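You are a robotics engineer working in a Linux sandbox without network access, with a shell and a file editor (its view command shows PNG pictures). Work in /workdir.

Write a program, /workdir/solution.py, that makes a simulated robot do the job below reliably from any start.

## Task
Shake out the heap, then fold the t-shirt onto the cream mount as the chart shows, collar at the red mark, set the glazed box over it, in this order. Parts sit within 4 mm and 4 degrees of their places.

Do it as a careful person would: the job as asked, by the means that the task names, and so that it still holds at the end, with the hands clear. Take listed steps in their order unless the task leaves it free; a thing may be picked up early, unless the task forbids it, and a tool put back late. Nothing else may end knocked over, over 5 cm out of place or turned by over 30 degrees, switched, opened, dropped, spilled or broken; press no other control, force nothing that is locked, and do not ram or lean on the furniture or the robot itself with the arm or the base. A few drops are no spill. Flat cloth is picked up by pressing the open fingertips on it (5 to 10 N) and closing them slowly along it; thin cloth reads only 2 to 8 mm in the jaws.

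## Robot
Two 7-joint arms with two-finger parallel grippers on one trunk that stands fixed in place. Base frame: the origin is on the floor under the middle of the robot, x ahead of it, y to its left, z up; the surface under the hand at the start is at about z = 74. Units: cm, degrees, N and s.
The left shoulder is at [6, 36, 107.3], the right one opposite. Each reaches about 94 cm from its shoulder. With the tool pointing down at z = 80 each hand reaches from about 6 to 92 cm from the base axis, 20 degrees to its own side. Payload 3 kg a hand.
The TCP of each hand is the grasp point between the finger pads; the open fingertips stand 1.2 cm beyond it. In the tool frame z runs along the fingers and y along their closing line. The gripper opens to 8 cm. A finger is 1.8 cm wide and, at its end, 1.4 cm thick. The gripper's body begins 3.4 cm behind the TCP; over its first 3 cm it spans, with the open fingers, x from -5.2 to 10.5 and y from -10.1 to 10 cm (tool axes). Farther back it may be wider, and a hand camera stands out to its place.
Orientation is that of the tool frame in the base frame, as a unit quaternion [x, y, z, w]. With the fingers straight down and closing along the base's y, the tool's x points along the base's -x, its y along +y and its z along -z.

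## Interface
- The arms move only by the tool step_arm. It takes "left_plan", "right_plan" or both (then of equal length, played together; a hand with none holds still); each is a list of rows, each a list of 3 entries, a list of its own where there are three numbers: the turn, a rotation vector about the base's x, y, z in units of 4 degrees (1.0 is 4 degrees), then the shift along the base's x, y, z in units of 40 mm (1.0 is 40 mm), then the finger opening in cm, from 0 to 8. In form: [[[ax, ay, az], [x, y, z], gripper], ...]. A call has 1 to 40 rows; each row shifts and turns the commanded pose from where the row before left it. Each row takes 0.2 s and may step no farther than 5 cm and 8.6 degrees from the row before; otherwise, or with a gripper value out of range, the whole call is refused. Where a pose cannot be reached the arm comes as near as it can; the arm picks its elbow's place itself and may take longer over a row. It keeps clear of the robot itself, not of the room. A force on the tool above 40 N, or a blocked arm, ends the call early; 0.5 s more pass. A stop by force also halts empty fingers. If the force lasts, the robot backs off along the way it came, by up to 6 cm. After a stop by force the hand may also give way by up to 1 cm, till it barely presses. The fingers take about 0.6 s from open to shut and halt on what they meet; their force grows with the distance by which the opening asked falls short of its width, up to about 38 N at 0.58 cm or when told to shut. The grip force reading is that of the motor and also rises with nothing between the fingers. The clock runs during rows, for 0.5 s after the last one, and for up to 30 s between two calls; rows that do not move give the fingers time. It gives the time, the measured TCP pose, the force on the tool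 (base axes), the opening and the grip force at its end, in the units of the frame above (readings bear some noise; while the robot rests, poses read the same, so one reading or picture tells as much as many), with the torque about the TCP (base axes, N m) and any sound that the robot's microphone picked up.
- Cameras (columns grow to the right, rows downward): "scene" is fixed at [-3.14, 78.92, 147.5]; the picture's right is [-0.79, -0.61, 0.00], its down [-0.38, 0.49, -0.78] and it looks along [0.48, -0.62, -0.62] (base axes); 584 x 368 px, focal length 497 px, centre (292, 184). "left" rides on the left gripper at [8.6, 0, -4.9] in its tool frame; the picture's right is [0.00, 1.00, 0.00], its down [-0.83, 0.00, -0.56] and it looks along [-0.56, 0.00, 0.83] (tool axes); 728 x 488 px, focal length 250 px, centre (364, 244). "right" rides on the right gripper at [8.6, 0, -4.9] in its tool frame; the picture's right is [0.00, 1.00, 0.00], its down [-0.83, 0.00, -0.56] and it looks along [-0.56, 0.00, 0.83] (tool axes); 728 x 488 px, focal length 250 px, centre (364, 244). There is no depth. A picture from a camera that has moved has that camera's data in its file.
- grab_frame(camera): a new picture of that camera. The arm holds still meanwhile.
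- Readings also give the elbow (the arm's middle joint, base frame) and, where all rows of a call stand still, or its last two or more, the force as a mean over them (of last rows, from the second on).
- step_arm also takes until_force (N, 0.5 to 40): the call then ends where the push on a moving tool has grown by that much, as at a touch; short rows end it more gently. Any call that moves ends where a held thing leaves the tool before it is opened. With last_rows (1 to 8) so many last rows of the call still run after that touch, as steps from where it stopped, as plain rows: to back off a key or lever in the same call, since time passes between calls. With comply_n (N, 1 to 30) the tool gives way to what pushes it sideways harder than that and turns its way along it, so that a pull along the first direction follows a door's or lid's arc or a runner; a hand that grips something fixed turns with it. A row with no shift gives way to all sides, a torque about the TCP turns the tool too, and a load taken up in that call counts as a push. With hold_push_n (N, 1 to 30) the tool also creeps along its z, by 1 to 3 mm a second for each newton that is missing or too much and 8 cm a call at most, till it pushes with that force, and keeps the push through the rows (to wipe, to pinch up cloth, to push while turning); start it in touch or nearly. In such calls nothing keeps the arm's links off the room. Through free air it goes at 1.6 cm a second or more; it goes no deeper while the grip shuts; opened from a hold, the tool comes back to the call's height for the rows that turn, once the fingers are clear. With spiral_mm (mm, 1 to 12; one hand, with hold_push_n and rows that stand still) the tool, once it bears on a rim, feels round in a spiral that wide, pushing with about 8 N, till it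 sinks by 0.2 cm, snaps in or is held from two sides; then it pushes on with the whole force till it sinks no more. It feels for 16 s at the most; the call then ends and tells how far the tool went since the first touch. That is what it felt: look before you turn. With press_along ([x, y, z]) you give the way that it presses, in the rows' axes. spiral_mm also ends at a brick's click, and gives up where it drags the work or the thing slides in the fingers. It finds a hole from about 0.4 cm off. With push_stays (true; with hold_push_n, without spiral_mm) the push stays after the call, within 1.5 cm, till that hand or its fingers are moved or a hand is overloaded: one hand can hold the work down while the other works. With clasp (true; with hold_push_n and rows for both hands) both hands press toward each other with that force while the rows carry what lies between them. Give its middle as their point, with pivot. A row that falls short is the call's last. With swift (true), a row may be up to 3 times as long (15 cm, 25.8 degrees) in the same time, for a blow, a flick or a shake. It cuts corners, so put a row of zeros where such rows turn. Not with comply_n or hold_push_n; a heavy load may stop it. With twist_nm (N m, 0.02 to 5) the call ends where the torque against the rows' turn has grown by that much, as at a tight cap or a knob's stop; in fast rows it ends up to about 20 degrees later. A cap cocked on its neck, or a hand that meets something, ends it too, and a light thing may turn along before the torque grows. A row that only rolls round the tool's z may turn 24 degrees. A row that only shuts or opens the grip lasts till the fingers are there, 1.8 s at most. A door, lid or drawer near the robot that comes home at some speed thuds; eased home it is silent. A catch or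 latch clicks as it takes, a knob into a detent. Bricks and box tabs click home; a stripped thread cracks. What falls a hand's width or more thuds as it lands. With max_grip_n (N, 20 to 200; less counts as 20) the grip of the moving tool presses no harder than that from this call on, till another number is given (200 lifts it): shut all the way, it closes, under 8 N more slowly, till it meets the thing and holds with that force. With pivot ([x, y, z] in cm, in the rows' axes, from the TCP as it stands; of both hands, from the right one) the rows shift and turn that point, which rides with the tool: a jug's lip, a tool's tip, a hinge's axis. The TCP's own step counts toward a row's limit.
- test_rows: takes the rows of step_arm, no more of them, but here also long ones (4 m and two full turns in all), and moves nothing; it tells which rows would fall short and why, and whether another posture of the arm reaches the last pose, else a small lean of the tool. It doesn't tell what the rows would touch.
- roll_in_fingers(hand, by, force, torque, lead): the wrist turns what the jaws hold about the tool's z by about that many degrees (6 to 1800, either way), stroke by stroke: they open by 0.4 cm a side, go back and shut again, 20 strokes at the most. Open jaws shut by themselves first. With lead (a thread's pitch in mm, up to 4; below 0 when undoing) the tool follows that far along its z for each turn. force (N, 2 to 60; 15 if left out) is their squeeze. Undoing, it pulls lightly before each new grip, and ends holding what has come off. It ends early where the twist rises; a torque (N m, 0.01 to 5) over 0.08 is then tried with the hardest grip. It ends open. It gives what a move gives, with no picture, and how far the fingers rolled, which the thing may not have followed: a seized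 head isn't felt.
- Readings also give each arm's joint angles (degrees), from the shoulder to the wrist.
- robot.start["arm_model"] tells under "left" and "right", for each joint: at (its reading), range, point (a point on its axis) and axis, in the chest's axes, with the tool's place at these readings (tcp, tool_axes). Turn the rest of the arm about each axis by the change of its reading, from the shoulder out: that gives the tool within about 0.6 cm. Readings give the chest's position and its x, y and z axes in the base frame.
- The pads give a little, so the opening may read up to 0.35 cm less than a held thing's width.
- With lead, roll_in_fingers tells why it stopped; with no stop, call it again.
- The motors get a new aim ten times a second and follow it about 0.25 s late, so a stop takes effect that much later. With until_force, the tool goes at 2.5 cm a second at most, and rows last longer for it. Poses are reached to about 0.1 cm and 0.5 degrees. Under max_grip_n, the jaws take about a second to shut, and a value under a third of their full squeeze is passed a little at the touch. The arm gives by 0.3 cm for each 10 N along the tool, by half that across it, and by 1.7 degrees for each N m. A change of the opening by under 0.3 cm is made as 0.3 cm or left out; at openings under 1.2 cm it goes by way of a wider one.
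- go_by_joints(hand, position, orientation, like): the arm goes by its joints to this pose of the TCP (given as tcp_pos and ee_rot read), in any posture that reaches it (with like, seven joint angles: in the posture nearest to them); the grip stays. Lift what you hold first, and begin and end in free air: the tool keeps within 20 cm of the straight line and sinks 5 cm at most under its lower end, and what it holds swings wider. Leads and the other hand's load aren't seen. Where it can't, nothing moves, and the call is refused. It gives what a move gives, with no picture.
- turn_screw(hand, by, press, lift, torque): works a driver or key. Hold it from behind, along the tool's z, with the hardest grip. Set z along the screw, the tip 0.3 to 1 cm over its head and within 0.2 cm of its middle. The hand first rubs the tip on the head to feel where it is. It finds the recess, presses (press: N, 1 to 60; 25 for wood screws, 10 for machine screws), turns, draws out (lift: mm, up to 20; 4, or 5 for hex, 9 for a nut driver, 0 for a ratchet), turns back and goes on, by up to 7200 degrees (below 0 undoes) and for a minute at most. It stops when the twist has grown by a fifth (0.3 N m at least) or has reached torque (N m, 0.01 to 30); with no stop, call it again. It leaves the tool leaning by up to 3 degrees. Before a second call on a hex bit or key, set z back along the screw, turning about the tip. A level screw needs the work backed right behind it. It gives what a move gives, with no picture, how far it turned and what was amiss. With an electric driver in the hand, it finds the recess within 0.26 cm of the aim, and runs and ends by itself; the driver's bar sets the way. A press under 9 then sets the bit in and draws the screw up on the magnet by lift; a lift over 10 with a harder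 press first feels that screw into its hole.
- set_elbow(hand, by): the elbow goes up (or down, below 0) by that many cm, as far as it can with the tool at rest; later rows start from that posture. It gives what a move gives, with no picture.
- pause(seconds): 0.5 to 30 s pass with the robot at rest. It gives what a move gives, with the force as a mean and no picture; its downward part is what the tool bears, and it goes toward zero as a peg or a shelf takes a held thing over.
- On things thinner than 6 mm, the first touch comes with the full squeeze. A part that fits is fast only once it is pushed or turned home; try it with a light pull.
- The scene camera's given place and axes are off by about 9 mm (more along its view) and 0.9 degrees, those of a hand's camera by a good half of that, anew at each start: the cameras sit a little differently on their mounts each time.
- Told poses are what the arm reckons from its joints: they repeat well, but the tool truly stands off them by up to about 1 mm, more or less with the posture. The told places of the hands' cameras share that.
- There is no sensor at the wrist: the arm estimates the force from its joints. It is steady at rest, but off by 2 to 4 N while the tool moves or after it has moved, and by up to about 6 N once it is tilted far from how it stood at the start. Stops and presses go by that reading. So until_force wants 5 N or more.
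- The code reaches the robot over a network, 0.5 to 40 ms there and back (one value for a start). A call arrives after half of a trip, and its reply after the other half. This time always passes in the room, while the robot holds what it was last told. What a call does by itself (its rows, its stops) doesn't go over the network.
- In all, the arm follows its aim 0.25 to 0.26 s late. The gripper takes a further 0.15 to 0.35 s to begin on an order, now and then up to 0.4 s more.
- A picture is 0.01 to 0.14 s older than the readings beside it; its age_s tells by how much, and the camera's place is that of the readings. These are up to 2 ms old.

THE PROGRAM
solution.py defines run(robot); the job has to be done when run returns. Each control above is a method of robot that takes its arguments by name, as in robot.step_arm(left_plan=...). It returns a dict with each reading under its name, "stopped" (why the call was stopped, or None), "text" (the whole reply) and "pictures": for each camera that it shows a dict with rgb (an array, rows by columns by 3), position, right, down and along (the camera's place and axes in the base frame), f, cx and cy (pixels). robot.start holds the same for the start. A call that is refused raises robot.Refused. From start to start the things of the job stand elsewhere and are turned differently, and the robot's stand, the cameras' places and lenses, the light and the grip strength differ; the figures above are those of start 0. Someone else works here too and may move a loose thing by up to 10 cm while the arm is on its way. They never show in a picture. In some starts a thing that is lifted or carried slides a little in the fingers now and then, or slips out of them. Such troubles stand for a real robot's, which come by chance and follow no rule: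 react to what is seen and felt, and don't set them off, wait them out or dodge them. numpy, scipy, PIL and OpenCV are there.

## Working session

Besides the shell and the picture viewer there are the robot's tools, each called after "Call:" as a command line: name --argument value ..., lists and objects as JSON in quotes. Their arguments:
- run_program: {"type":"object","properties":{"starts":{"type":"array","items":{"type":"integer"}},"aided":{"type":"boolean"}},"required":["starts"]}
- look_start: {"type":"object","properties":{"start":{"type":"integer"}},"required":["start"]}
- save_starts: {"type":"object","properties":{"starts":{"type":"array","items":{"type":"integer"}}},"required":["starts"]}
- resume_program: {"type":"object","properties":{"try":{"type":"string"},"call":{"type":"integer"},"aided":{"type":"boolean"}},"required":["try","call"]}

Start 0 reads:
time: 0.0
left_tcp_pos: [39.96, 52.72, 107.44]
left_ee_rot: [0.001, 1.0, 0.0, -0.001]
left_contact_force: [0.0, 0.0, 0.0]
left_moment: [0.0, 0.0, 0.0]
left_finger_gap: 8.0
left_finger_force: 0.1
left_joint angles: [-25.7, -30.2, -0.4, 148.0, -0.3, 62.3, -26.0]
left_elbow: [-1.91, 32.31, 138.79]
right_tcp_pos: [54.46, 1.93, 102.52]
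right_ee_rot: [0.0, 1.0, 0.0, 0.0]
right_contact_force: [0.0, 0.0, 0.0]
right_moment: [0.0, 0.0, 0.0]
right_finger_gap: 8.0
right_finger_force: 0.1
right_joint angles: [33.6, 14.0, 4.8, 107.2, -1.3, 58.9, 38.9]
right_elbow: [18.6, -26.79, 136.01]
chest position: [0.02, 0.01, 107.31]
chest axes: [[1.0, 0.0, 0.0], [0.0, 1.0, 0.0], [0.0, 0.0, 1.0]]
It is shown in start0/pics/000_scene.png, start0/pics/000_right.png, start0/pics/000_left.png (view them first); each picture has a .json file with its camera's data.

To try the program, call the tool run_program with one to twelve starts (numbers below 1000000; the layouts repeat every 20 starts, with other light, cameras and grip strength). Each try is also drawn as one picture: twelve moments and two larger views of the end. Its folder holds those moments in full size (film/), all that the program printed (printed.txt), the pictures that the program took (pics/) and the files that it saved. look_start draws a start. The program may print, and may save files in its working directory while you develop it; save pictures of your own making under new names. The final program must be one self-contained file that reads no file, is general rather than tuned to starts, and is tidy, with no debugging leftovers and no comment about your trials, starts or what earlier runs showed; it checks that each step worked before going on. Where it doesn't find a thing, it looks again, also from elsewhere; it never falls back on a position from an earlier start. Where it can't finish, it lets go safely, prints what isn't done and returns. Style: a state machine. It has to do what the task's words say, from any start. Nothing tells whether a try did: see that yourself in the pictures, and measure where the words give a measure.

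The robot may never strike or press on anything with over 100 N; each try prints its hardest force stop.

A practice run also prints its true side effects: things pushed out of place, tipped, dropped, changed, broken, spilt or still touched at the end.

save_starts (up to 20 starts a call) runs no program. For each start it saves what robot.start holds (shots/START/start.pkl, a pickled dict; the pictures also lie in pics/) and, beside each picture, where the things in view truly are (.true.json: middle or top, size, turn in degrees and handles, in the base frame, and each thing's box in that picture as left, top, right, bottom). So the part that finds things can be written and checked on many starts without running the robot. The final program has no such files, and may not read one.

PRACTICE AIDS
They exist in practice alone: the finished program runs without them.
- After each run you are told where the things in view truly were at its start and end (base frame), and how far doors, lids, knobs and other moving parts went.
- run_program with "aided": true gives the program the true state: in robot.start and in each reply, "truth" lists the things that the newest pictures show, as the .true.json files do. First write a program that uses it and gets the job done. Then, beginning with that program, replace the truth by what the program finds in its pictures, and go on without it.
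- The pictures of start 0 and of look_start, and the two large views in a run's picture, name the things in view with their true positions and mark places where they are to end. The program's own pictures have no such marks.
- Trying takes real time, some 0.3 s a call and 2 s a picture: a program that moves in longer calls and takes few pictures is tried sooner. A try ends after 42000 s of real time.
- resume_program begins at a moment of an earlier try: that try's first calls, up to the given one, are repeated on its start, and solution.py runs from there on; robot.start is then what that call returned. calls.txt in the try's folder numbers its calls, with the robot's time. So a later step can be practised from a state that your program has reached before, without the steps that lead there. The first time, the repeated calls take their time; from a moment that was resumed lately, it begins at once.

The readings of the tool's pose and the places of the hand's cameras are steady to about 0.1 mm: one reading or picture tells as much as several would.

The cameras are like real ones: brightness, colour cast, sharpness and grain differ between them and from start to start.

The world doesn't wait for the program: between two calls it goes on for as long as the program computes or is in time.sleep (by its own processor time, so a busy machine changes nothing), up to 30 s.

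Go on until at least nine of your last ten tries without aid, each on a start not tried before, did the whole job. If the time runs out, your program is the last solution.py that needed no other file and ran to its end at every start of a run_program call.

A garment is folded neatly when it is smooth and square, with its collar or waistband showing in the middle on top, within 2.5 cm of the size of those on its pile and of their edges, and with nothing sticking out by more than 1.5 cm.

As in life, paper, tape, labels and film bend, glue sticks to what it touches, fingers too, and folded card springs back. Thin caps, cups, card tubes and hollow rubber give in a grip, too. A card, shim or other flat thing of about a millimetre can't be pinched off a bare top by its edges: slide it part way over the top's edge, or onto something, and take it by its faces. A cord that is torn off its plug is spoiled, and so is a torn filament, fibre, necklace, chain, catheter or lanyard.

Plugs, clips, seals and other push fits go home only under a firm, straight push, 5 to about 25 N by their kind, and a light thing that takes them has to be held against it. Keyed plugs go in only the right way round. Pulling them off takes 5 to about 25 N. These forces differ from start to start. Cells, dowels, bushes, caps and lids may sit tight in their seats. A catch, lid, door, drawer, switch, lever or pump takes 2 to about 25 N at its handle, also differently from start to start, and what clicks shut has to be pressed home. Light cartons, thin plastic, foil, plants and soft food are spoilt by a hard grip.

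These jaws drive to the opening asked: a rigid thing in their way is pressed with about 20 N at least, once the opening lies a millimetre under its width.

```bash
cd /workdir; ls -laR . | head -50; for f in start0/pics/*.json; do echo $f; cat $f; echo; done; nproc; free -g; python3 -V
```

```text
.:
total 16
drwxr-xr-x  4 agent agent 4096 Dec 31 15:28 .
drwxr-xr-x 22 root  root  4096 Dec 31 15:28 ..
drwxr-xr-x  2 agent agent 4096 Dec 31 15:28 pics
drwxr-xr-x  3 agent agent 4096 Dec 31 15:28 start0

./pics:
total 8
drwxr-xr-x 2 agent agent 4096 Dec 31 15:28 .
drwxr-xr-x 4 agent agent 4096 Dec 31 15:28 ..

./start0:
total 12
drwxr-xr-x 3 agent agent 4096 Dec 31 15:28 .
drwxr-xr-x 4 agent agent 4096 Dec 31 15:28 ..
drwxr-xr-x 2 agent agent 4096 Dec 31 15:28 pics

./start0/pics:
total 1264
drwxr-xr-x 2 agent agent   4096 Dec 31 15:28 .
drwxr-xr-x 3 agent agent   4096 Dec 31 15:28 ..
-rw-r--r-- 1 agent agent    193 Jan  1  1970 000_left.json
-rw-r--r-- 1 agent agent 448297 Jan  1  1970 000_left.png
-rw-r--r-- 1 agent agent    192 Jan  1  1970 000_right.json
-rw-r--r-- 1 agent agent 481199 Jan  1  1970 000_right.png
-rw-r--r-- 1 agent agent    196 Jan  1  1970 000_scene.json
-rw-r--r-- 1 agent agent 336210 Jan  1  1970 000_scene.png
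start0/pics/000_left.json
{"position": [31.4, 52.71, 112.42], "right": [0.0024, 1.0, 0.0011], "down": [0.8285, -0.0026, 0.5601], "along": [0.5601, -0.0003, -0.8285], "f": 250.2, "cx": 364.0, "cy": 244.0, "age_s": 0.085}
start0/pics/000_right.json
{"position": [45.87, 1.85, 107.55], "right": [0.0012, 1.0, 0.0015], "down": [0.8274, -0.0019, 0.5616], "along": [0.5616, 0.0005, -0.8274], "f": 250.2, "cx": 364.0, "cy": 244.0, "age_s": 0.075}
start0/pics/000_scene.json
{"position": [-3.14, 78.92, 147.5], "right": [-0.7941, -0.6078, 0.0], "down": [-0.3785, 0.4946, -0.7824], "along": [0.4755, -0.6213, -0.6228], "f": 497.2, "cx": 292.0, "cy": 184.0, "age_s": 0.072}
2
               total        used        free      shared  buff/cache   available
Mem:               3           0           3           0           0           3
Swap:              0           0           0
Python 3.13.15
```

View /workdir/start0/pics/000_scene.png

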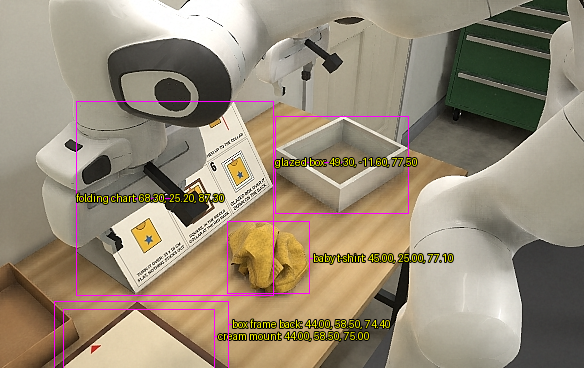

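View /workdir/start0/pics/000_right.png

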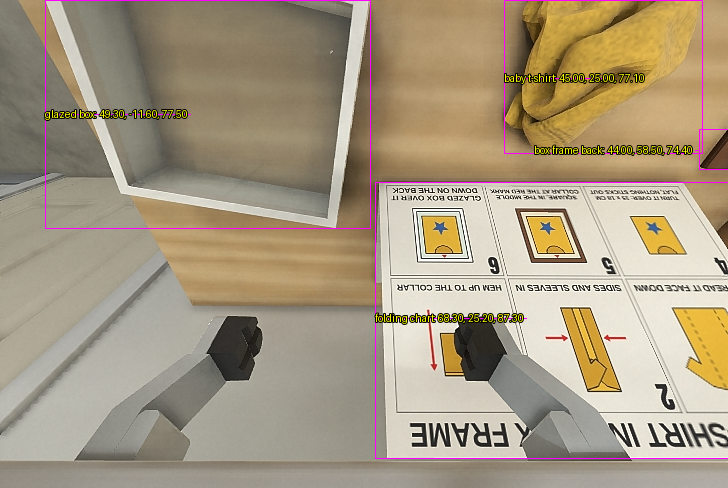

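View /workdir/start0/pics/000_left.png

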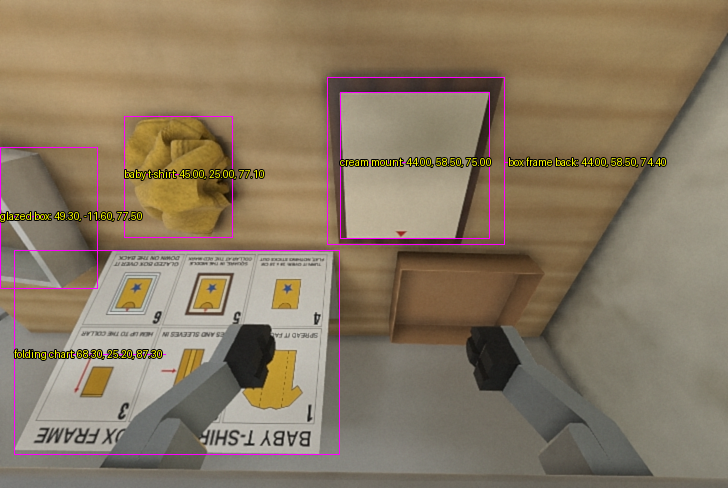

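Call:
save_starts --starts '[0,1,2,3,4,5,6,7,8,9,10,11,12,13,14,15,16,17,18,19]'

```text
shots/0: start.pkl, pics/000_scene.true.json, pics/000_right.true.json, pics/000_left.true.json
shots/1: start.pkl, pics/000_scene.true.json, pics/000_right.true.json, pics/000_left.true.json
shots/2: start.pkl, pics/000_scene.true.json, pics/000_right.true.json, pics/000_left.true.json
shots/3: start.pkl, pics/000_scene.true.json, pics/000_right.true.json, pics/000_left.true.json
shots/4: start.pkl, pics/000_scene.true.json, pics/000_right.true.json, pics/000_left.true.json
shots/5: start.pkl, pics/000_scene.true.json, pics/000_right.true.json, pics/000_left.true.json
shots/6: start.pkl, pics/000_scene.true.json, pics/000_right.true.json, pics/000_left.true.json
shots/7: start.pkl, pics/000_scene.true.json, pics/000_right.true.json, pics/000_left.true.json
shots/8: start.pkl, pics/000_scene.true.json, pics/000_right.true.json, pics/000_left.true.json
shots/9: start.pkl, pics/000_scene.true.json, pics/000_right.true.json, pics/000_left.true.json
shots/10: start.pkl, pics/000_scene.true.json, pics/000_right.true.json, pics/000_left.true.json
shots/11: start.pkl, pics/000_scene.true.json, pics/000_right.true.json, pics/000_left.true.json
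shots/12: start.pkl, pics/000_scene.true.json, pics/000_right.true.json, pics/000_left.true.json
shots/13: start.pkl, pics/000_scene.true.json, pics/000_right.true.json, pics/000_left.true.json
shots/14: start.pkl, pics/000_scene.true.json, pics/000_right.true.json, pics/000_left.true.json
shots/15: start.pkl, pics/000_scene.true.json, pics/000_right.true.json, pics/000_left.true.json
shots/16: start.pkl, pics/000_scene.true.json, pics/000_right.true.json, pics/000_left.true.json
shots/17: start.pkl, pics/000_scene.true.json, pics/000_right.true.json, pics/000_left.true.json
shots/18: start.pkl, pics/000_scene.true.json, pics/000_right.true.json, pics/000_left.true.json
shots/19: start.pkl, pics/000_scene.true.json, pics/000_right.true.json, pics/000_left.true.json
```

```bash
cd /workdir; ls shots/0 shots/0/pics; cat shots/0/pics/*.true.json; python3 -c "
import pickle
d=pickle.load(open('shots/0/start.pkl','rb'))
for k,v in d.items():
    if k=='pictures':
        for c,p in v.items(): print(c,{a:(b.shape if hasattr(b,'shape') and a=='rgb' else b) for a,b in p.items()})
    else: print(k,repr(v))
"; pip list 2>/dev/null; which gcc g++ cc clang
```

```text
shots/0:
pics
start.pkl

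shots/0/pics:
000_left.json
000_left.png
000_left.true.json
000_right.json
000_right.png
000_right.true.json
000_scene.json
000_scene.png
000_scene.true.json
{"time_s": 0.0, "things": [{"name": "baby t-shirt", "centre": [45.0, 25.0, 77.1], "corners": [[36.4, 29.4, 74.7], [37.3, 19.7, 74.2], [50.8, 18.9, 74.7], [54.3, 25.4, 76.2]], "top_z": 83.1, "own_corners": [[41.8, 22.7, 74.1], [40.0, 29.7, 74.1], [41.1, 31.1, 74.1], [51.4, 20.1, 74.1]], "lies_open": 0.21, "neck": [45.3, 29.2, 77.8], "box": [124, 116, 232, 237]}, {"name": "glazed box", "centre": [49.3, -11.6, 77.5], "size": [21.8, 24.8, 7.0], "yaw": -11.0, "tilt": 0, "foot_top_z": [74.0, 81.0], "box": [0, 147, 97, 288]}, {"name": "cream mount", "centre": [44.0, 58.5, 75.0], "size": [19.0, 22.0, 0.9], "yaw": -90.0, "tilt": 0, "foot_top_z": [74.6, 75.5], "box": [340, 92, 489, 238]}, {"name": "folding chart", "centre": [68.3, 25.2, 87.3], "size": [42.0, 19.3, 26.5], "yaw": -90.0, "tilt": 0, "foot_top_z": [74.0, 100.5], "box": [14, 250, 339, 454]}, {"name": "box frame back", "centre": [44.0, 58.5, 74.4], "size": [22.2, 25.2, 0.9], "yaw": -90.0, "tilt": 0, "foot_top_z": [74.0, 74.9], "box": [327, 77, 504, 244]}]}{"time_s": 0.0, "things": [{"name": "baby t-shirt", "centre": [45.0, 25.0, 77.1], "corners": [[36.4, 29.4, 74.7], [37.3, 19.7, 74.2], [50.8, 18.9, 74.7], [54.3, 25.4, 76.2]], "top_z": 83.1, "own_corners": [[41.8, 22.7, 74.1], [40.0, 29.7, 74.1], [41.1, 31.1, 74.1], [51.4, 20.1, 74.1]], "lies_open": 0.21, "neck": [45.3, 29.2, 77.8], "box": [504, 0, 702, 153]}, {"name": "glazed box", "centre": [49.3, -11.6, 77.5], "size": [21.8, 24.8, 7.0], "yaw": -11.0, "tilt": 0, "foot_top_z": [74.0, 81.0], "box": [45, 0, 370, 228]}, {"name": "cream mount", "centre": [44.0, 58.5, 75.0], "size": [19.0, 22.0, 0.9], "yaw": -90.0, "tilt":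 0, "foot_top_z": [74.6, 75.5]}, {"name": "folding chart", "centre": [68.3, 25.2, 87.3], "size": [42.0, 19.3, 26.5], "yaw": -90.0, "tilt": 0, "foot_top_z": [74.0, 100.5], "box": [375, 182, 728, 458]}, {"name": "box frame back", "centre": [44.0, 58.5, 74.4], "size": [22.2, 25.2, 0.9], "yaw": -90.0, "tilt": 0, "foot_top_z": [74.0, 74.9], "box": [699, 129, 728, 169]}]}{"time_s": 0.0, "things": [{"name": "baby t-shirt", "centre": [45.0, 25.0, 77.1], "corners": [[36.4, 29.4, 74.7], [37.3, 19.7, 74.2], [50.8, 18.9, 74.7], [54.3, 25.4, 76.2]], "top_z": 83.1, "own_corners": [[41.8, 22.7, 74.1], [40.0, 29.7, 74.1], [41.1, 31.1, 74.1], [51.4, 20.1, 74.1]], "lies_open": 0.21, "neck": [45.3, 29.2, 77.8], "box": [227, 221, 309, 293]}, {"name": "glazed box", "centre": [49.3, -11.6, 77.5], "size": [21.8, 24.8, 7.0], "yaw": -11.0, "tilt": 0, "foot_top_z": [74.0, 81.0], "box": [275, 116, 408, 213]}, {"name": "cream mount", "centre": [44.0, 58.5, 75.0], "size": [19.0, 22.0, 0.9], "yaw": -90.0, "tilt": 0, "foot_top_z": [74.6, 75.5], "box": [63, 309, 214, 368]}, {"name": "folding chart", "centre": [68.3, 25.2, 87.3], "size": [42.0, 19.3, 26.5], "yaw": -90.0, "tilt": 0, "foot_top_z": [74.0, 100.5], "box": [76, 101, 273, 295]}, {"name": "box frame back", "centre": [44.0, 58.5, 74.4], "size": [22.2, 25.2, 0.9], "yaw": -90.0, "tilt": 0, "foot_top_z": [74.0, 74.9], "box": [54, 301, 228, 368]}]}stopped None
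text 'time: 0.0\nleft_tcp_pos: [39.96, 52.72, 107.44]\nleft_ee_rot: [0.001, 1.0, 0.0, -0.001]\nleft_contact_force: [0.0, 0.0, 0.0]\nleft_moment: [0.0, 0.0, 0.0]\nleft_finger_gap: 8.0\nleft_finger_force: 0.1\nleft_joint angles: [-25.7, -30.2, -0.4, 148.0, -0.3, 62.3, -26.0]\nleft_elbow: [-1.91, 32.31, 138.79]\nright_tcp_pos: [54.46, 1.93, 102.52]\nright_ee_rot: [0.0, 1.0, 0.0, 0.0]\nright_contact_force: [0.0, 0.0, 0.0]\nright_moment: [0.0, 0.0, 0.0]\nright_finger_gap: 8.0\nright_finger_force: 0.1\nright_joint angles: [33.6, 14.0, 4.8, 107.2, -1.3, 58.9, 38.9]\nright_elbow: [18.6, -26.79, 136.01]\nchest position: [0.02, 0.01, 107.31]\nchest axes: [[1.0, 0.0, 0.0], [0.0, 1.0, 0.0], [0.0, 0.0, 1.0]]'
time 0.0
left_tcp_pos [39.96, 52.72, 107.44]
left_ee_rot [0.001, 1.0, 0.0, -0.001]
left_contact_force [0.0, 0.0, 0.0]
left_moment [0.0, 0.0, 0.0]
left_finger_gap 8.0
left_finger_force 0.1
left_joint angles [-25.7, -30.2, -0.4, 148.0, -0.3, 62.3, -26.0]
left_elbow [-1.91, 32.31, 138.79]
right_tcp_pos [54.46, 1.93, 102.52]
right_ee_rot [0.0, 1.0, 0.0, 0.0]
right_contact_force [0.0, 0.0, 0.0]
right_moment [0.0, 0.0, 0.0]
right_finger_gap 8.0
right_finger_force 0.1
right_joint angles [33.6, 14.0, 4.8, 107.2, -1.3, 58.9, 38.9]
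right_elbow [18.6, -26.79, 136.01]
chest position [0.02, 0.01, 107.31]
chest axes [[1.0, 0.0, 0.0], [0.0, 1.0, 0.0], [0.0, 0.0, 1.0]]
scene {'position': array([ -3.14,  78.92, 147.5 ]), 'right': array([-0.7941, -0.6078,  0.    ]), 'down': array([-0.3785,  0.4946, -0.7824]), 'along': array([ 0.4755, -0.6213, -0.6228]), 'f': 497.2, 'cx': 292.0, 'cy': 184.0, 'age_s': 0.072, 'rgb': (368, 584, 3)}
right {'position': array([ 45.87,   1.85, 107.55]), 'right': array([0.0012, 1.    , 0.0015]), 'down': array([ 0.8274, -0.0019,  0.5616]), 'along': array([ 5.616e-01,  5.000e-04, -8.274e-01]), 'f': 250.2, 'cx': 364.0, 'cy': 244.0, 'age_s': 0.075, 'rgb': (488, 728, 3)}
left {'position': array([ 31.4 ,  52.71, 112.42]), 'right': array([0.0024, 1.    , 0.0011]), 'down': array([ 0.8285, -0.0026,  0.5601]), 'along': array([ 5.601e-01, -3.000e-04, -8.285e-01]), 'f': 250.2, 'cx': 364.0, 'cy': 244.0, 'age_s': 0.085, 'rgb': (488, 728, 3)}
arm_model {'left': {'at': [-25.72, -30.16, -0.41, 147.96, -0.31, 62.28, -25.99], 'range': [[-164.0, 164.0], [-99.0, 99.0], [-164.0, 164.0], [6.0, 174.0], [-164.0, 164.0], [-33.0, 179.0], [-209.0, 119.0]], 'point': [[6.0, 36.0, 0.0], [6.0, 36.0, 0.0], [-8.3, 29.11, 27.32], [-1.9, 32.26, 31.47], [32.08, 48.85, 20.85], [32.08, 48.85, 20.85], [39.97, 52.7, 10.14]], 'axis': [[0.0, 0.0, -1.0], [-0.434, 0.9009, 0.0], [0.4526, 0.218, -0.8647], [-0.4397, 0.8982, -0.0036], [-0.7952, -0.3874, 0.4665], [-0.4374, 0.8993, 0.0011], [0.0019, -0.0003, 1.0]], 'slides': [False, False, False, False, False, False, False], 'tcp': [39.95, 52.71, 0.14], 'tool_axes': [[-1.0, 0.0009, 0.0019], [0.0009, 1.0, 0.0003], [-0.0019, 0.0003, -1.0]]}, 'right': {'at': [33.59, 13.95, 4.78, 107.18, -1.33, 58.92, 38.9], 'range': [[-164.0, 164.0], [-99.0, 99.0], [-164.0, 164.0], [6.0, 174.0], [-164.0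, 164.0], [-33.0, 179.0], [-209.0, 119.0]], 'point': [[6.0, -36.0, 0.0], [6.0, -36.0, 0.0], [12.35, -31.78, 30.67], [18.61, -26.8, 28.69], [47.63, -3.61, 15.93], [47.63, -3.61, 15.93], [54.48, 1.92, 5.23]], 'axis': [[0.0, 0.0, 1.0], [-0.5532, 0.833, 0.0], [0.2009, 0.1334, 0.9705], [-0.6187, 0.7854, 0.0201], [0.6663, 0.5381, -0.5162], [-0.6282, 0.7781, 0.0002], [0.0, 0.0002, -1.0]], 'slides': [False, False, False, False, False, False, False], 'tcp': [54.48, 1.92, -4.77], 'tool_axes': [[-1.0, -0.0003, 0.0], [-0.0003, 1.0, 0.0002], [0.0, 0.0002, -1.0]]}}which: no gcc in (/usr/local/sbin:/usr/local/bin:/usr/sbin:/usr/bin:/sbin:/bin)
which: no g++ in (/usr/local/sbin:/usr/local/bin:/usr/sbin:/usr/bin:/sbin:/bin)
which: no cc in (/usr/local/sbin:/usr/local/bin:/usr/sbin:/usr/bin:/sbin:/bin)
which: no clang in (/usr/local/sbin:/usr/local/bin:/usr/sbin:/usr/bin:/sbin:/bin)
```

```bash
cd /workdir; python3 -c "
import json,glob,pickle
for s in range(20):
    T={}
    for c in ['scene','left','right']:
        for t in json.load(open(f'shots/{s}/pics/000_{c}.true.json'))['things']:
            T[t['name']]=t
    d=pickle.load(open(f'shots/{s}/start.pkl','rb'))
    print('start',s,'L',d['left_tcp_pos'],d['left_ee_rot'],'R',d['right_tcp_pos'],d['right_ee_rot'],'chest',d['chest position'],'cam',d['pictures']['scene']['position'])
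    for n,t in T.items():
        print('    ',n,t['centre'],t.get('size'),t.get('yaw'),t.get('foot_top_z'),t.get('lies_open',''))
"
python3 -c "
from PIL import Image
W=Image.new('RGB',(584*4,368*5))
for s in range(20):
    im=Image.open(f'/workdir/shots/{s}/pics/000_scene.png'); W.paste(im.resize((584,368)),((s%4)*584,(s//4)*368))
W.save('/workdir/pics/all_scene.png')
for c in ['left','right']:
  W=Image.new('RGB',(546*4,366*5))
  for s in range(20):
    im=Image.open(f'/workdir/shots/{s}/pics/000_{c}.png'); W.paste(im.resize((546,366)),((s%4)*546,(s//4)*366))
  W.save(f'/workdir/pics/all_{c}.png')
"; python3 -c "
import numpy,scipy,cv2,PIL;print(numpy.__version__,scipy.__version__,cv2.__version__,PIL.__version__)"; python3 -c "
import pkgutil;print(sorted(m.name for m in pkgutil.iter_modules() if 'site-packages' in str(m.module_finder)))"
```

```text
start 0 L [39.96, 52.72, 107.44] [0.001, 1.0, 0.0, -0.001] R [54.46, 1.93, 102.52] [0.0, 1.0, 0.0, 0.0] chest [0.02, 0.01, 107.31] cam [ -3.14  78.92 147.5 ]
     baby t-shirt [45.0, 25.0, 77.1] None None None 0.21
     glazed box [49.3, -11.6, 77.5] [21.8, 24.8, 7.0] -11.0 [74.0, 81.0] 
     cream mount [44.0, 58.5, 75.0] [19.0, 22.0, 0.9] -90.0 [74.6, 75.5] 
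     folding chart [68.3, 25.2, 87.3] [42.0, 19.3, 26.5] -90.0 [74.0, 100.5] 
     box frame back [44.0, 58.5, 74.4] [22.2, 25.2, 0.9] -90.0 [74.0, 74.9] 
start 1 L [33.88, 43.17, 106.59] [0.0, 1.0, 0.0, 0.0] R [48.48, 2.33, 108.99] [0.0, 1.0, 0.0, 0.0] chest [0.02, -0.01, 107.3] cam [ -1.14 -28.46 157.27]
     baby t-shirt [44.9, 26.0, 77.2] None None None 0.24
     glazed box [43.1, -3.3, 77.5] [21.8, 24.8, 7.0] -22.0 [74.0, 81.0] 
     cream mount [44.0, 58.5, 75.0] [19.0, 22.0, 0.9] -90.0 [74.6, 75.5] 
     box frame back [44.0, 58.5, 74.4] [22.2, 25.2, 0.9] -90.0 [74.0, 74.9] 
     folding chart [72.2, 22.3, 87.3] [42.0, 19.3, 26.5] -93.0 [74.0, 100.5] 
start 2 L [43.46, 49.24, 101.62] [0.0, 1.0, 0.0, 0.0] R [53.99, 1.44, 104.26] [-0.001, 1.0, 0.0, 0.0] chest [0.0, -0.01, 107.3] cam [-13.59 -32.53 138.62]
     baby t-shirt [49.9, 31.0, 77.2] None None None 0.24
     glazed box [42.8, -3.1, 77.5] [21.8, 24.8, 7.0] -12.0 [74.0, 81.0] 
     cream mount [49.0, 63.5, 75.0] [19.0, 22.0, 0.9] -90.0 [74.6, 75.5] 
     box frame back [49.0, 63.5, 74.4] [22.2, 25.2, 0.9] -90.0 [74.0, 74.9] 
     folding chart [73.3, 26.8, 87.3] [42.0, 19.3, 26.5] -89.0 [74.0, 100.5] 
start 3 L [38.53, 50.35, 103.46] [-0.002, 1.0, -0.001, 0.001] R [48.09, 6.57, 101.94] [0.0, 1.0, 0.0, 0.0] chest [0.01, -0.0, 107.3] cam [-10.18  78.13 138.59]
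     baby t-shirt [45.0, 25.0, 77.1] None None None 0.21
     glazed box [43.7, 0.5, 77.5] [21.8, 24.8, 7.0] -110.0 [74.0, 81.0] 
     cream mount [44.0, 58.5, 75.0] [19.0, 22.0, 0.9] -90.0 [74.6, 75.5] 
     box frame back [44.0, 58.5, 74.4] [22.2, 25.2, 0.9] -90.0 [74.0, 74.9] 
     folding chart [71.1, 21.0, 87.3] [42.0, 19.3, 26.5] -91.0 [74.0, 100.5] 
     card tray [70.3, 62.4, 76.7] [25.0, 21.0, 5.5] 85.0 [74.0, 79.5] 
start 4 L [39.95, 44.17, 104.12] [0.0, 1.0, 0.0, 0.001] R [40.72, 5.23, 106.31] [0.0, 1.0, 0.001, 0.0] chest [-0.01, -0.02, 107.31] cam [-15.85  69.77 139.48]
     baby t-shirt [45.0, 25.0, 77.1] None None None 0.21
     glazed box [43.8, -4.2, 77.5] [21.8, 24.8, 7.0] 78.0 [74.0, 81.0] 
     cream mount [44.0, 58.5, 75.0] [19.0, 22.0, 0.9] -90.0 [74.6, 75.5] 
     box frame back [44.0, 58.5, 74.4] [22.2, 25.2, 0.9] -90.0 [74.0, 74.9] 
     folding chart [71.5, 23.9, 87.3] [42.0, 19.3, 26.5] -87.0 [74.0, 100.5] 
start 5 L [36.79, 56.19, 101.83] [0.0, 1.0, 0.0, 0.0] R [48.4, 4.15, 103.3] [0.0, 1.0, 0.0, 0.0] chest [-0.01, -0.01, 107.3] cam [  9.54 -89.13 159.24]
     baby t-shirt [44.9, 26.0, 77.2] None None None 0.24
     glazed box [43.0, -12.3, 77.5] [21.8, 24.8, 7.0] 70.0 [74.0, 81.0] 
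     cream mount [44.0, 58.5, 75.0] [19.0, 22.0, 0.9] -90.0 [74.6, 75.5] 
     box frame back [44.0, 58.5, 74.4] [22.2, 25.2, 0.9] -90.0 [74.0, 74.9] 
     folding chart [71.6, 24.3, 87.3] [42.0, 19.3, 26.5] -86.0 [74.0, 100.5] 
start 6 L [35.43, 46.18, 102.23] [0.0, 1.0, 0.0, 0.0] R [40.59, 6.27, 109.02] [0.0, 1.0, 0.0, 0.001] chest [0.01, 0.0, 107.31] cam [ -22.43 -107.29  182.34]
     baby t-shirt [45.1, 24.0, 77.2] None None None 0.24
     glazed box [42.6, -6.3, 77.5] [21.8, 24.8, 7.0] 58.0 [74.0, 81.0] 
     cream mount [44.0, 58.5, 75.0] [19.0, 22.0, 0.9] -90.0 [74.6, 75.5] 
     box frame back [44.0, 58.5, 74.4] [22.2, 25.2, 0.9] -90.0 [74.0, 74.9] 
start 7 L [42.2, 52.31, 103.97] [-0.001, 1.0, -0.001, 0.001] R [55.55, 0.98, 108.9] [0.0, 1.0, 0.0, 0.0] chest [0.01, -0.01, 107.28] cam [ -7.52  74.45 149.64]
     baby t-shirt [44.9, 26.0, 77.2] None None None 0.24
     glazed box [42.6, -12.0, 77.5] [21.8, 24.8, 7.0] 176.0 [74.0, 81.0] 
     cream mount [44.0, 58.5, 75.0] [19.0, 22.0, 0.9] -90.0 [74.6, 75.5] 
     box frame back [44.0, 58.5, 74.4] [22.2, 25.2, 0.9] -90.0 [74.0, 74.9] 
     folding chart [66.0, 23.2, 87.3] [42.0, 19.3, 26.5] -90.0 [74.0, 100.5] 
     card tray [73.1, 64.6, 76.7] [25.0, 21.0, 5.5] 88.0 [74.0, 79.5] 
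start 8 L [36.2, 49.34, 107.96] [0.0, 1.0, 0.002, 0.0] R [60.15, 4.45, 100.38] [0.0, 1.0, 0.0, 0.0] chest [-0.01, -0.01, 107.31] cam [  3.51  92.4  137.15]
     baby t-shirt [55.1, 35.0, 77.1] None None None 0.21
     glazed box [52.3, 9.5, 77.5] [21.8, 24.8, 7.0] -157.0 [74.0, 81.0] 
     cream mount [54.0, 68.5, 75.0] [19.0, 22.0, 0.9] -90.0 [74.6, 75.5] 
     folding chart [82.7, 35.8, 87.3] [42.0, 19.3, 26.5] -91.0 [74.0, 100.5] 
     box frame back [54.0, 68.5, 74.4] [22.2, 25.2, 0.9] -90.0 [74.0, 74.9] 
start 9 L [45.51, 47.68, 103.36] [0.0, 1.0, 0.0, 0.0] R [40.68, 5.27, 105.32] [0.001, 1.0, 0.0, -0.002] chest [-0.0, 0.01, 107.3] cam [-17.43  84.53 120.41]
     baby t-shirt [50.1, 29.0, 77.2] None None None 0.24
     glazed box [48.0, -4.5, 77.5] [21.8, 24.8, 7.0] -14.0 [74.0, 81.0] 
     cream mount [49.0, 63.5, 75.0] [19.0, 22.0, 0.9] -90.0 [74.6, 75.5] 
     box frame back [49.0, 63.5, 74.4] [22.2, 25.2, 0.9] -90.0 [74.0, 74.9] 
     folding chart [74.9, 23.9, 87.3] [42.0, 19.3, 26.5] -92.0 [74.0, 100.5] 
start 10 L [36.25, 38.61, 101.66] [0.0, 1.0, 0.0, -0.001] R [48.38, 2.95, 108.7] [-0.001, 1.0, 0.0, 0.0] chest [0.0, 0.0, 107.31] cam [-14.09 -23.22 143.28]
     baby t-shirt [44.9, 25.0, 77.1] None None None 0.21
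     glazed box [43.5, 1.8, 77.5] [21.8, 24.8, 7.0] -12.0 [74.0, 81.0] 
     cream mount [44.0, 58.5, 75.0] [19.0, 22.0, 0.9] -90.0 [74.6, 75.5] 
     box frame back [44.0, 58.5, 74.4] [22.2, 25.2, 0.9] -90.0 [74.0, 74.9] 
     folding chart [71.5, 23.4, 87.3] [42.0, 19.3, 26.5] -94.0 [74.0, 100.5] 
start 11 L [39.84, 50.5, 109.45] [-0.001, 1.0, -0.001, 0.001] R [55.04, 3.63, 100.48] [0.0, 1.0, 0.0, 0.001] chest [-0.01, 0.02, 107.29] cam [-12.7  -34.67 138.6 ]
     baby t-shirt [45.1, 30.0, 77.1] None None None 0.21
     glazed box [47.6, -3.9, 77.5] [21.8, 24.8, 7.0] 178.0 [74.0, 81.0] 
     folding chart [73.1, 28.3, 87.3] [42.0, 19.3, 26.5] -90.0 [74.0, 100.5] 
     cream mount [44.0, 63.5, 75.0] [19.0, 22.0, 0.9] -90.0 [74.6, 75.5] 
     box frame back [44.0, 63.5, 74.4] [22.2, 25.2, 0.9] -90.0 [74.0, 74.9] 
start 12 L [40.05, 44.95, 100.3] [0.0, 1.0, 0.0, 0.0] R [48.21, 5.37, 102.04] [0.0, 1.0, 0.0, 0.0] chest [0.01, 0.0, 107.29] cam [ 27.9  -55.   143.06]
     baby t-shirt [50.1, 25.0, 77.1] None None None 0.21
     glazed box [48.2, -10.9, 77.5] [21.8, 24.8, 7.0] 93.0 [74.0, 81.0] 
     cream mount [49.0, 58.5, 75.0] [19.0, 22.0, 0.9] -90.0 [74.6, 75.5] 
     box frame back [49.0, 58.5, 74.4] [22.2, 25.2, 0.9] -90.0 [74.0, 74.9] 
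     folding chart [76.2, 19.3, 87.3] [42.0, 19.3, 26.5] -87.0 [74.0, 100.5] 
start 13 L [38.86, 54.84, 103.9] [0.0, 1.0, 0.0, 0.0] R [48.31, 4.38, 103.49] [0.0, 1.0, 0.0, 0.0] chest [-0.01, -0.01, 107.32] cam [ 28.63  26.72 179.24]
     baby t-shirt [54.9, 26.0, 77.2] None None None 0.24
     glazed box [53.2, -1.1, 77.5] [21.8, 24.8, 7.0] 67.0 [74.0, 81.0] 
     cream mount [54.0, 58.5, 75.0] [19.0, 22.0, 0.9] -90.0 [74.6, 75.5] 
     box frame back [54.0, 58.5, 74.4] [22.2, 25.2, 0.9] -90.0 [74.0, 74.9] 
     folding chart [81.9, 22.3, 87.3] [42.0, 19.3, 26.5] -86.0 [74.0, 100.5] 
start 14 L [37.2, 45.52, 110.14] [0.0, 1.0, 0.0, 0.0] R [48.34, 3.6, 103.49] [0.0, 1.0, 0.0, 0.0] chest [-0.01, 0.0, 107.3] cam [  4.01  85.22 146.73]
     baby t-shirt [50.0, 30.0, 77.1] None None None 0.21
     glazed box [50.3, 1.8, 77.5] [21.8, 24.8, 7.0] -5.0 [74.0, 81.0] 
     cream mount [49.0, 63.5, 75.0] [19.0, 22.0, 0.9] -90.0 [74.6, 75.5] 
     box frame back [49.0, 63.5, 74.4] [22.2, 25.2, 0.9] -90.0 [74.0, 74.9] 
     folding chart [75.3, 31.3, 87.3] [42.0, 19.3, 26.5] -94.0 [74.0, 100.5] 
start 15 L [39.17, 42.61, 103.1] [0.0, 1.0, 0.0, 0.0] R [48.33, 3.67, 107.01] [-0.001, 1.0, 0.0, 0.0] chest [-0.01, 0.02, 107.3] cam [ 15.75 -55.05 136.63]
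     baby t-shirt [44.9, 25.0, 77.1] None None None 0.21
     glazed box [46.9, -6.5, 77.5] [21.8, 24.8, 7.0] -98.0 [74.0, 81.0] 
     cream mount [44.0, 58.5, 75.0] [19.0, 22.0, 0.9] -90.0 [74.6, 75.5] 
     box frame back [44.0, 58.5, 74.4] [22.2, 25.2, 0.9] -90.0 [74.0, 74.9] 
     folding chart [73.5, 25.0, 87.3] [42.0, 19.3, 26.5] -90.0 [74.0, 100.5] 
start 16 L [30.5, 41.89, 111.24] [0.001, 1.0, 0.001, 0.001] R [58.32, 1.22, 102.29] [0.0, 1.0, 0.0, 0.001] chest [0.01, -0.01, 107.3] cam [ 16.21 -23.69 154.83]
     baby t-shirt [44.9, 36.0, 77.2] None None None 0.24
     glazed box [47.3, 9.8, 77.5] [21.8, 24.8, 7.0] 95.0 [74.0, 81.0] 
     folding chart [73.1, 35.3, 87.3] [42.0, 19.3, 26.5] -89.0 [74.0, 100.5] 
start 17 L [38.36, 43.39, 110.23] [-0.001, 1.0, 0.0, 0.0] R [47.84, 7.99, 101.38] [-0.001, 1.0, 0.0, 0.0] chest [0.01, -0.01, 107.31] cam [  9.88  19.64 175.88]
     baby t-shirt [45.0, 25.1, 77.1] None None None 0.21
     glazed box [40.1, 1.5, 77.5] [21.8, 24.8, 7.0] -17.0 [74.0, 81.0] 
     folding chart [69.1, 21.1, 87.3] [42.0, 19.3, 26.5] -91.0 [74.0, 100.5] 
     cream mount [44.0, 58.5, 75.0] [19.0, 22.0, 0.9] -90.0 [74.6, 75.5] 
     box frame back [44.0, 58.5, 74.4] [22.2, 25.2, 0.9] -90.0 [74.0, 74.9] 
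start 18 L [31.92, 40.27, 110.85] [0.001, 1.0, 0.0, 0.0] R [48.34, 3.97, 101.07] [0.0, 1.0, 0.0, 0.0] chest [-0.02, 0.01, 107.29] cam [ -8.49  77.6  143.67]
     baby t-shirt [50.1, 29.0, 77.2] None None None 0.24
     glazed box [49.0, -3.8, 77.5] [21.8, 24.8, 7.0] 32.0 [74.0, 81.0] 
     folding chart [76.6, 31.1, 87.3] [42.0, 19.3, 26.5] -89.0 [74.0, 100.5] 
start 19 L [44.31, 50.69, 105.39] [0.001, 1.0, -0.001, -0.001] R [48.21, 5.75, 102.75] [0.001, 1.0, 0.0, 0.0] chest [-0.01, -0.01, 107.29] cam [ -6.95  64.63 150.95]
     baby t-shirt [50.0, 25.0, 77.1] None None None 0.21
     glazed box [48.9, -5.0, 77.5] [21.8, 24.8, 7.0] -125.0 [74.0, 81.0] 
     cream mount [49.0, 58.5, 75.0] [19.0, 22.0, 0.9] -90.0 [74.6, 75.5] 
     box frame back [49.0, 58.5, 74.4] [22.2, 25.2, 0.9] -90.0 [74.0, 74.9] 
     folding chart [77.4, 26.0, 87.3] [42.0, 19.3, 26.5] -88.0 [74.0, 100.5] 
2.3.5 1.16.1 4.12.0 12.3.0
['OpenGL', 'PIL', 'absl', 'etils', 'fsspec', 'glfw', 'importlib_resources', 'mujoco', 'numpy', 'scipy', 'typing_extensions', 'zipp']
```

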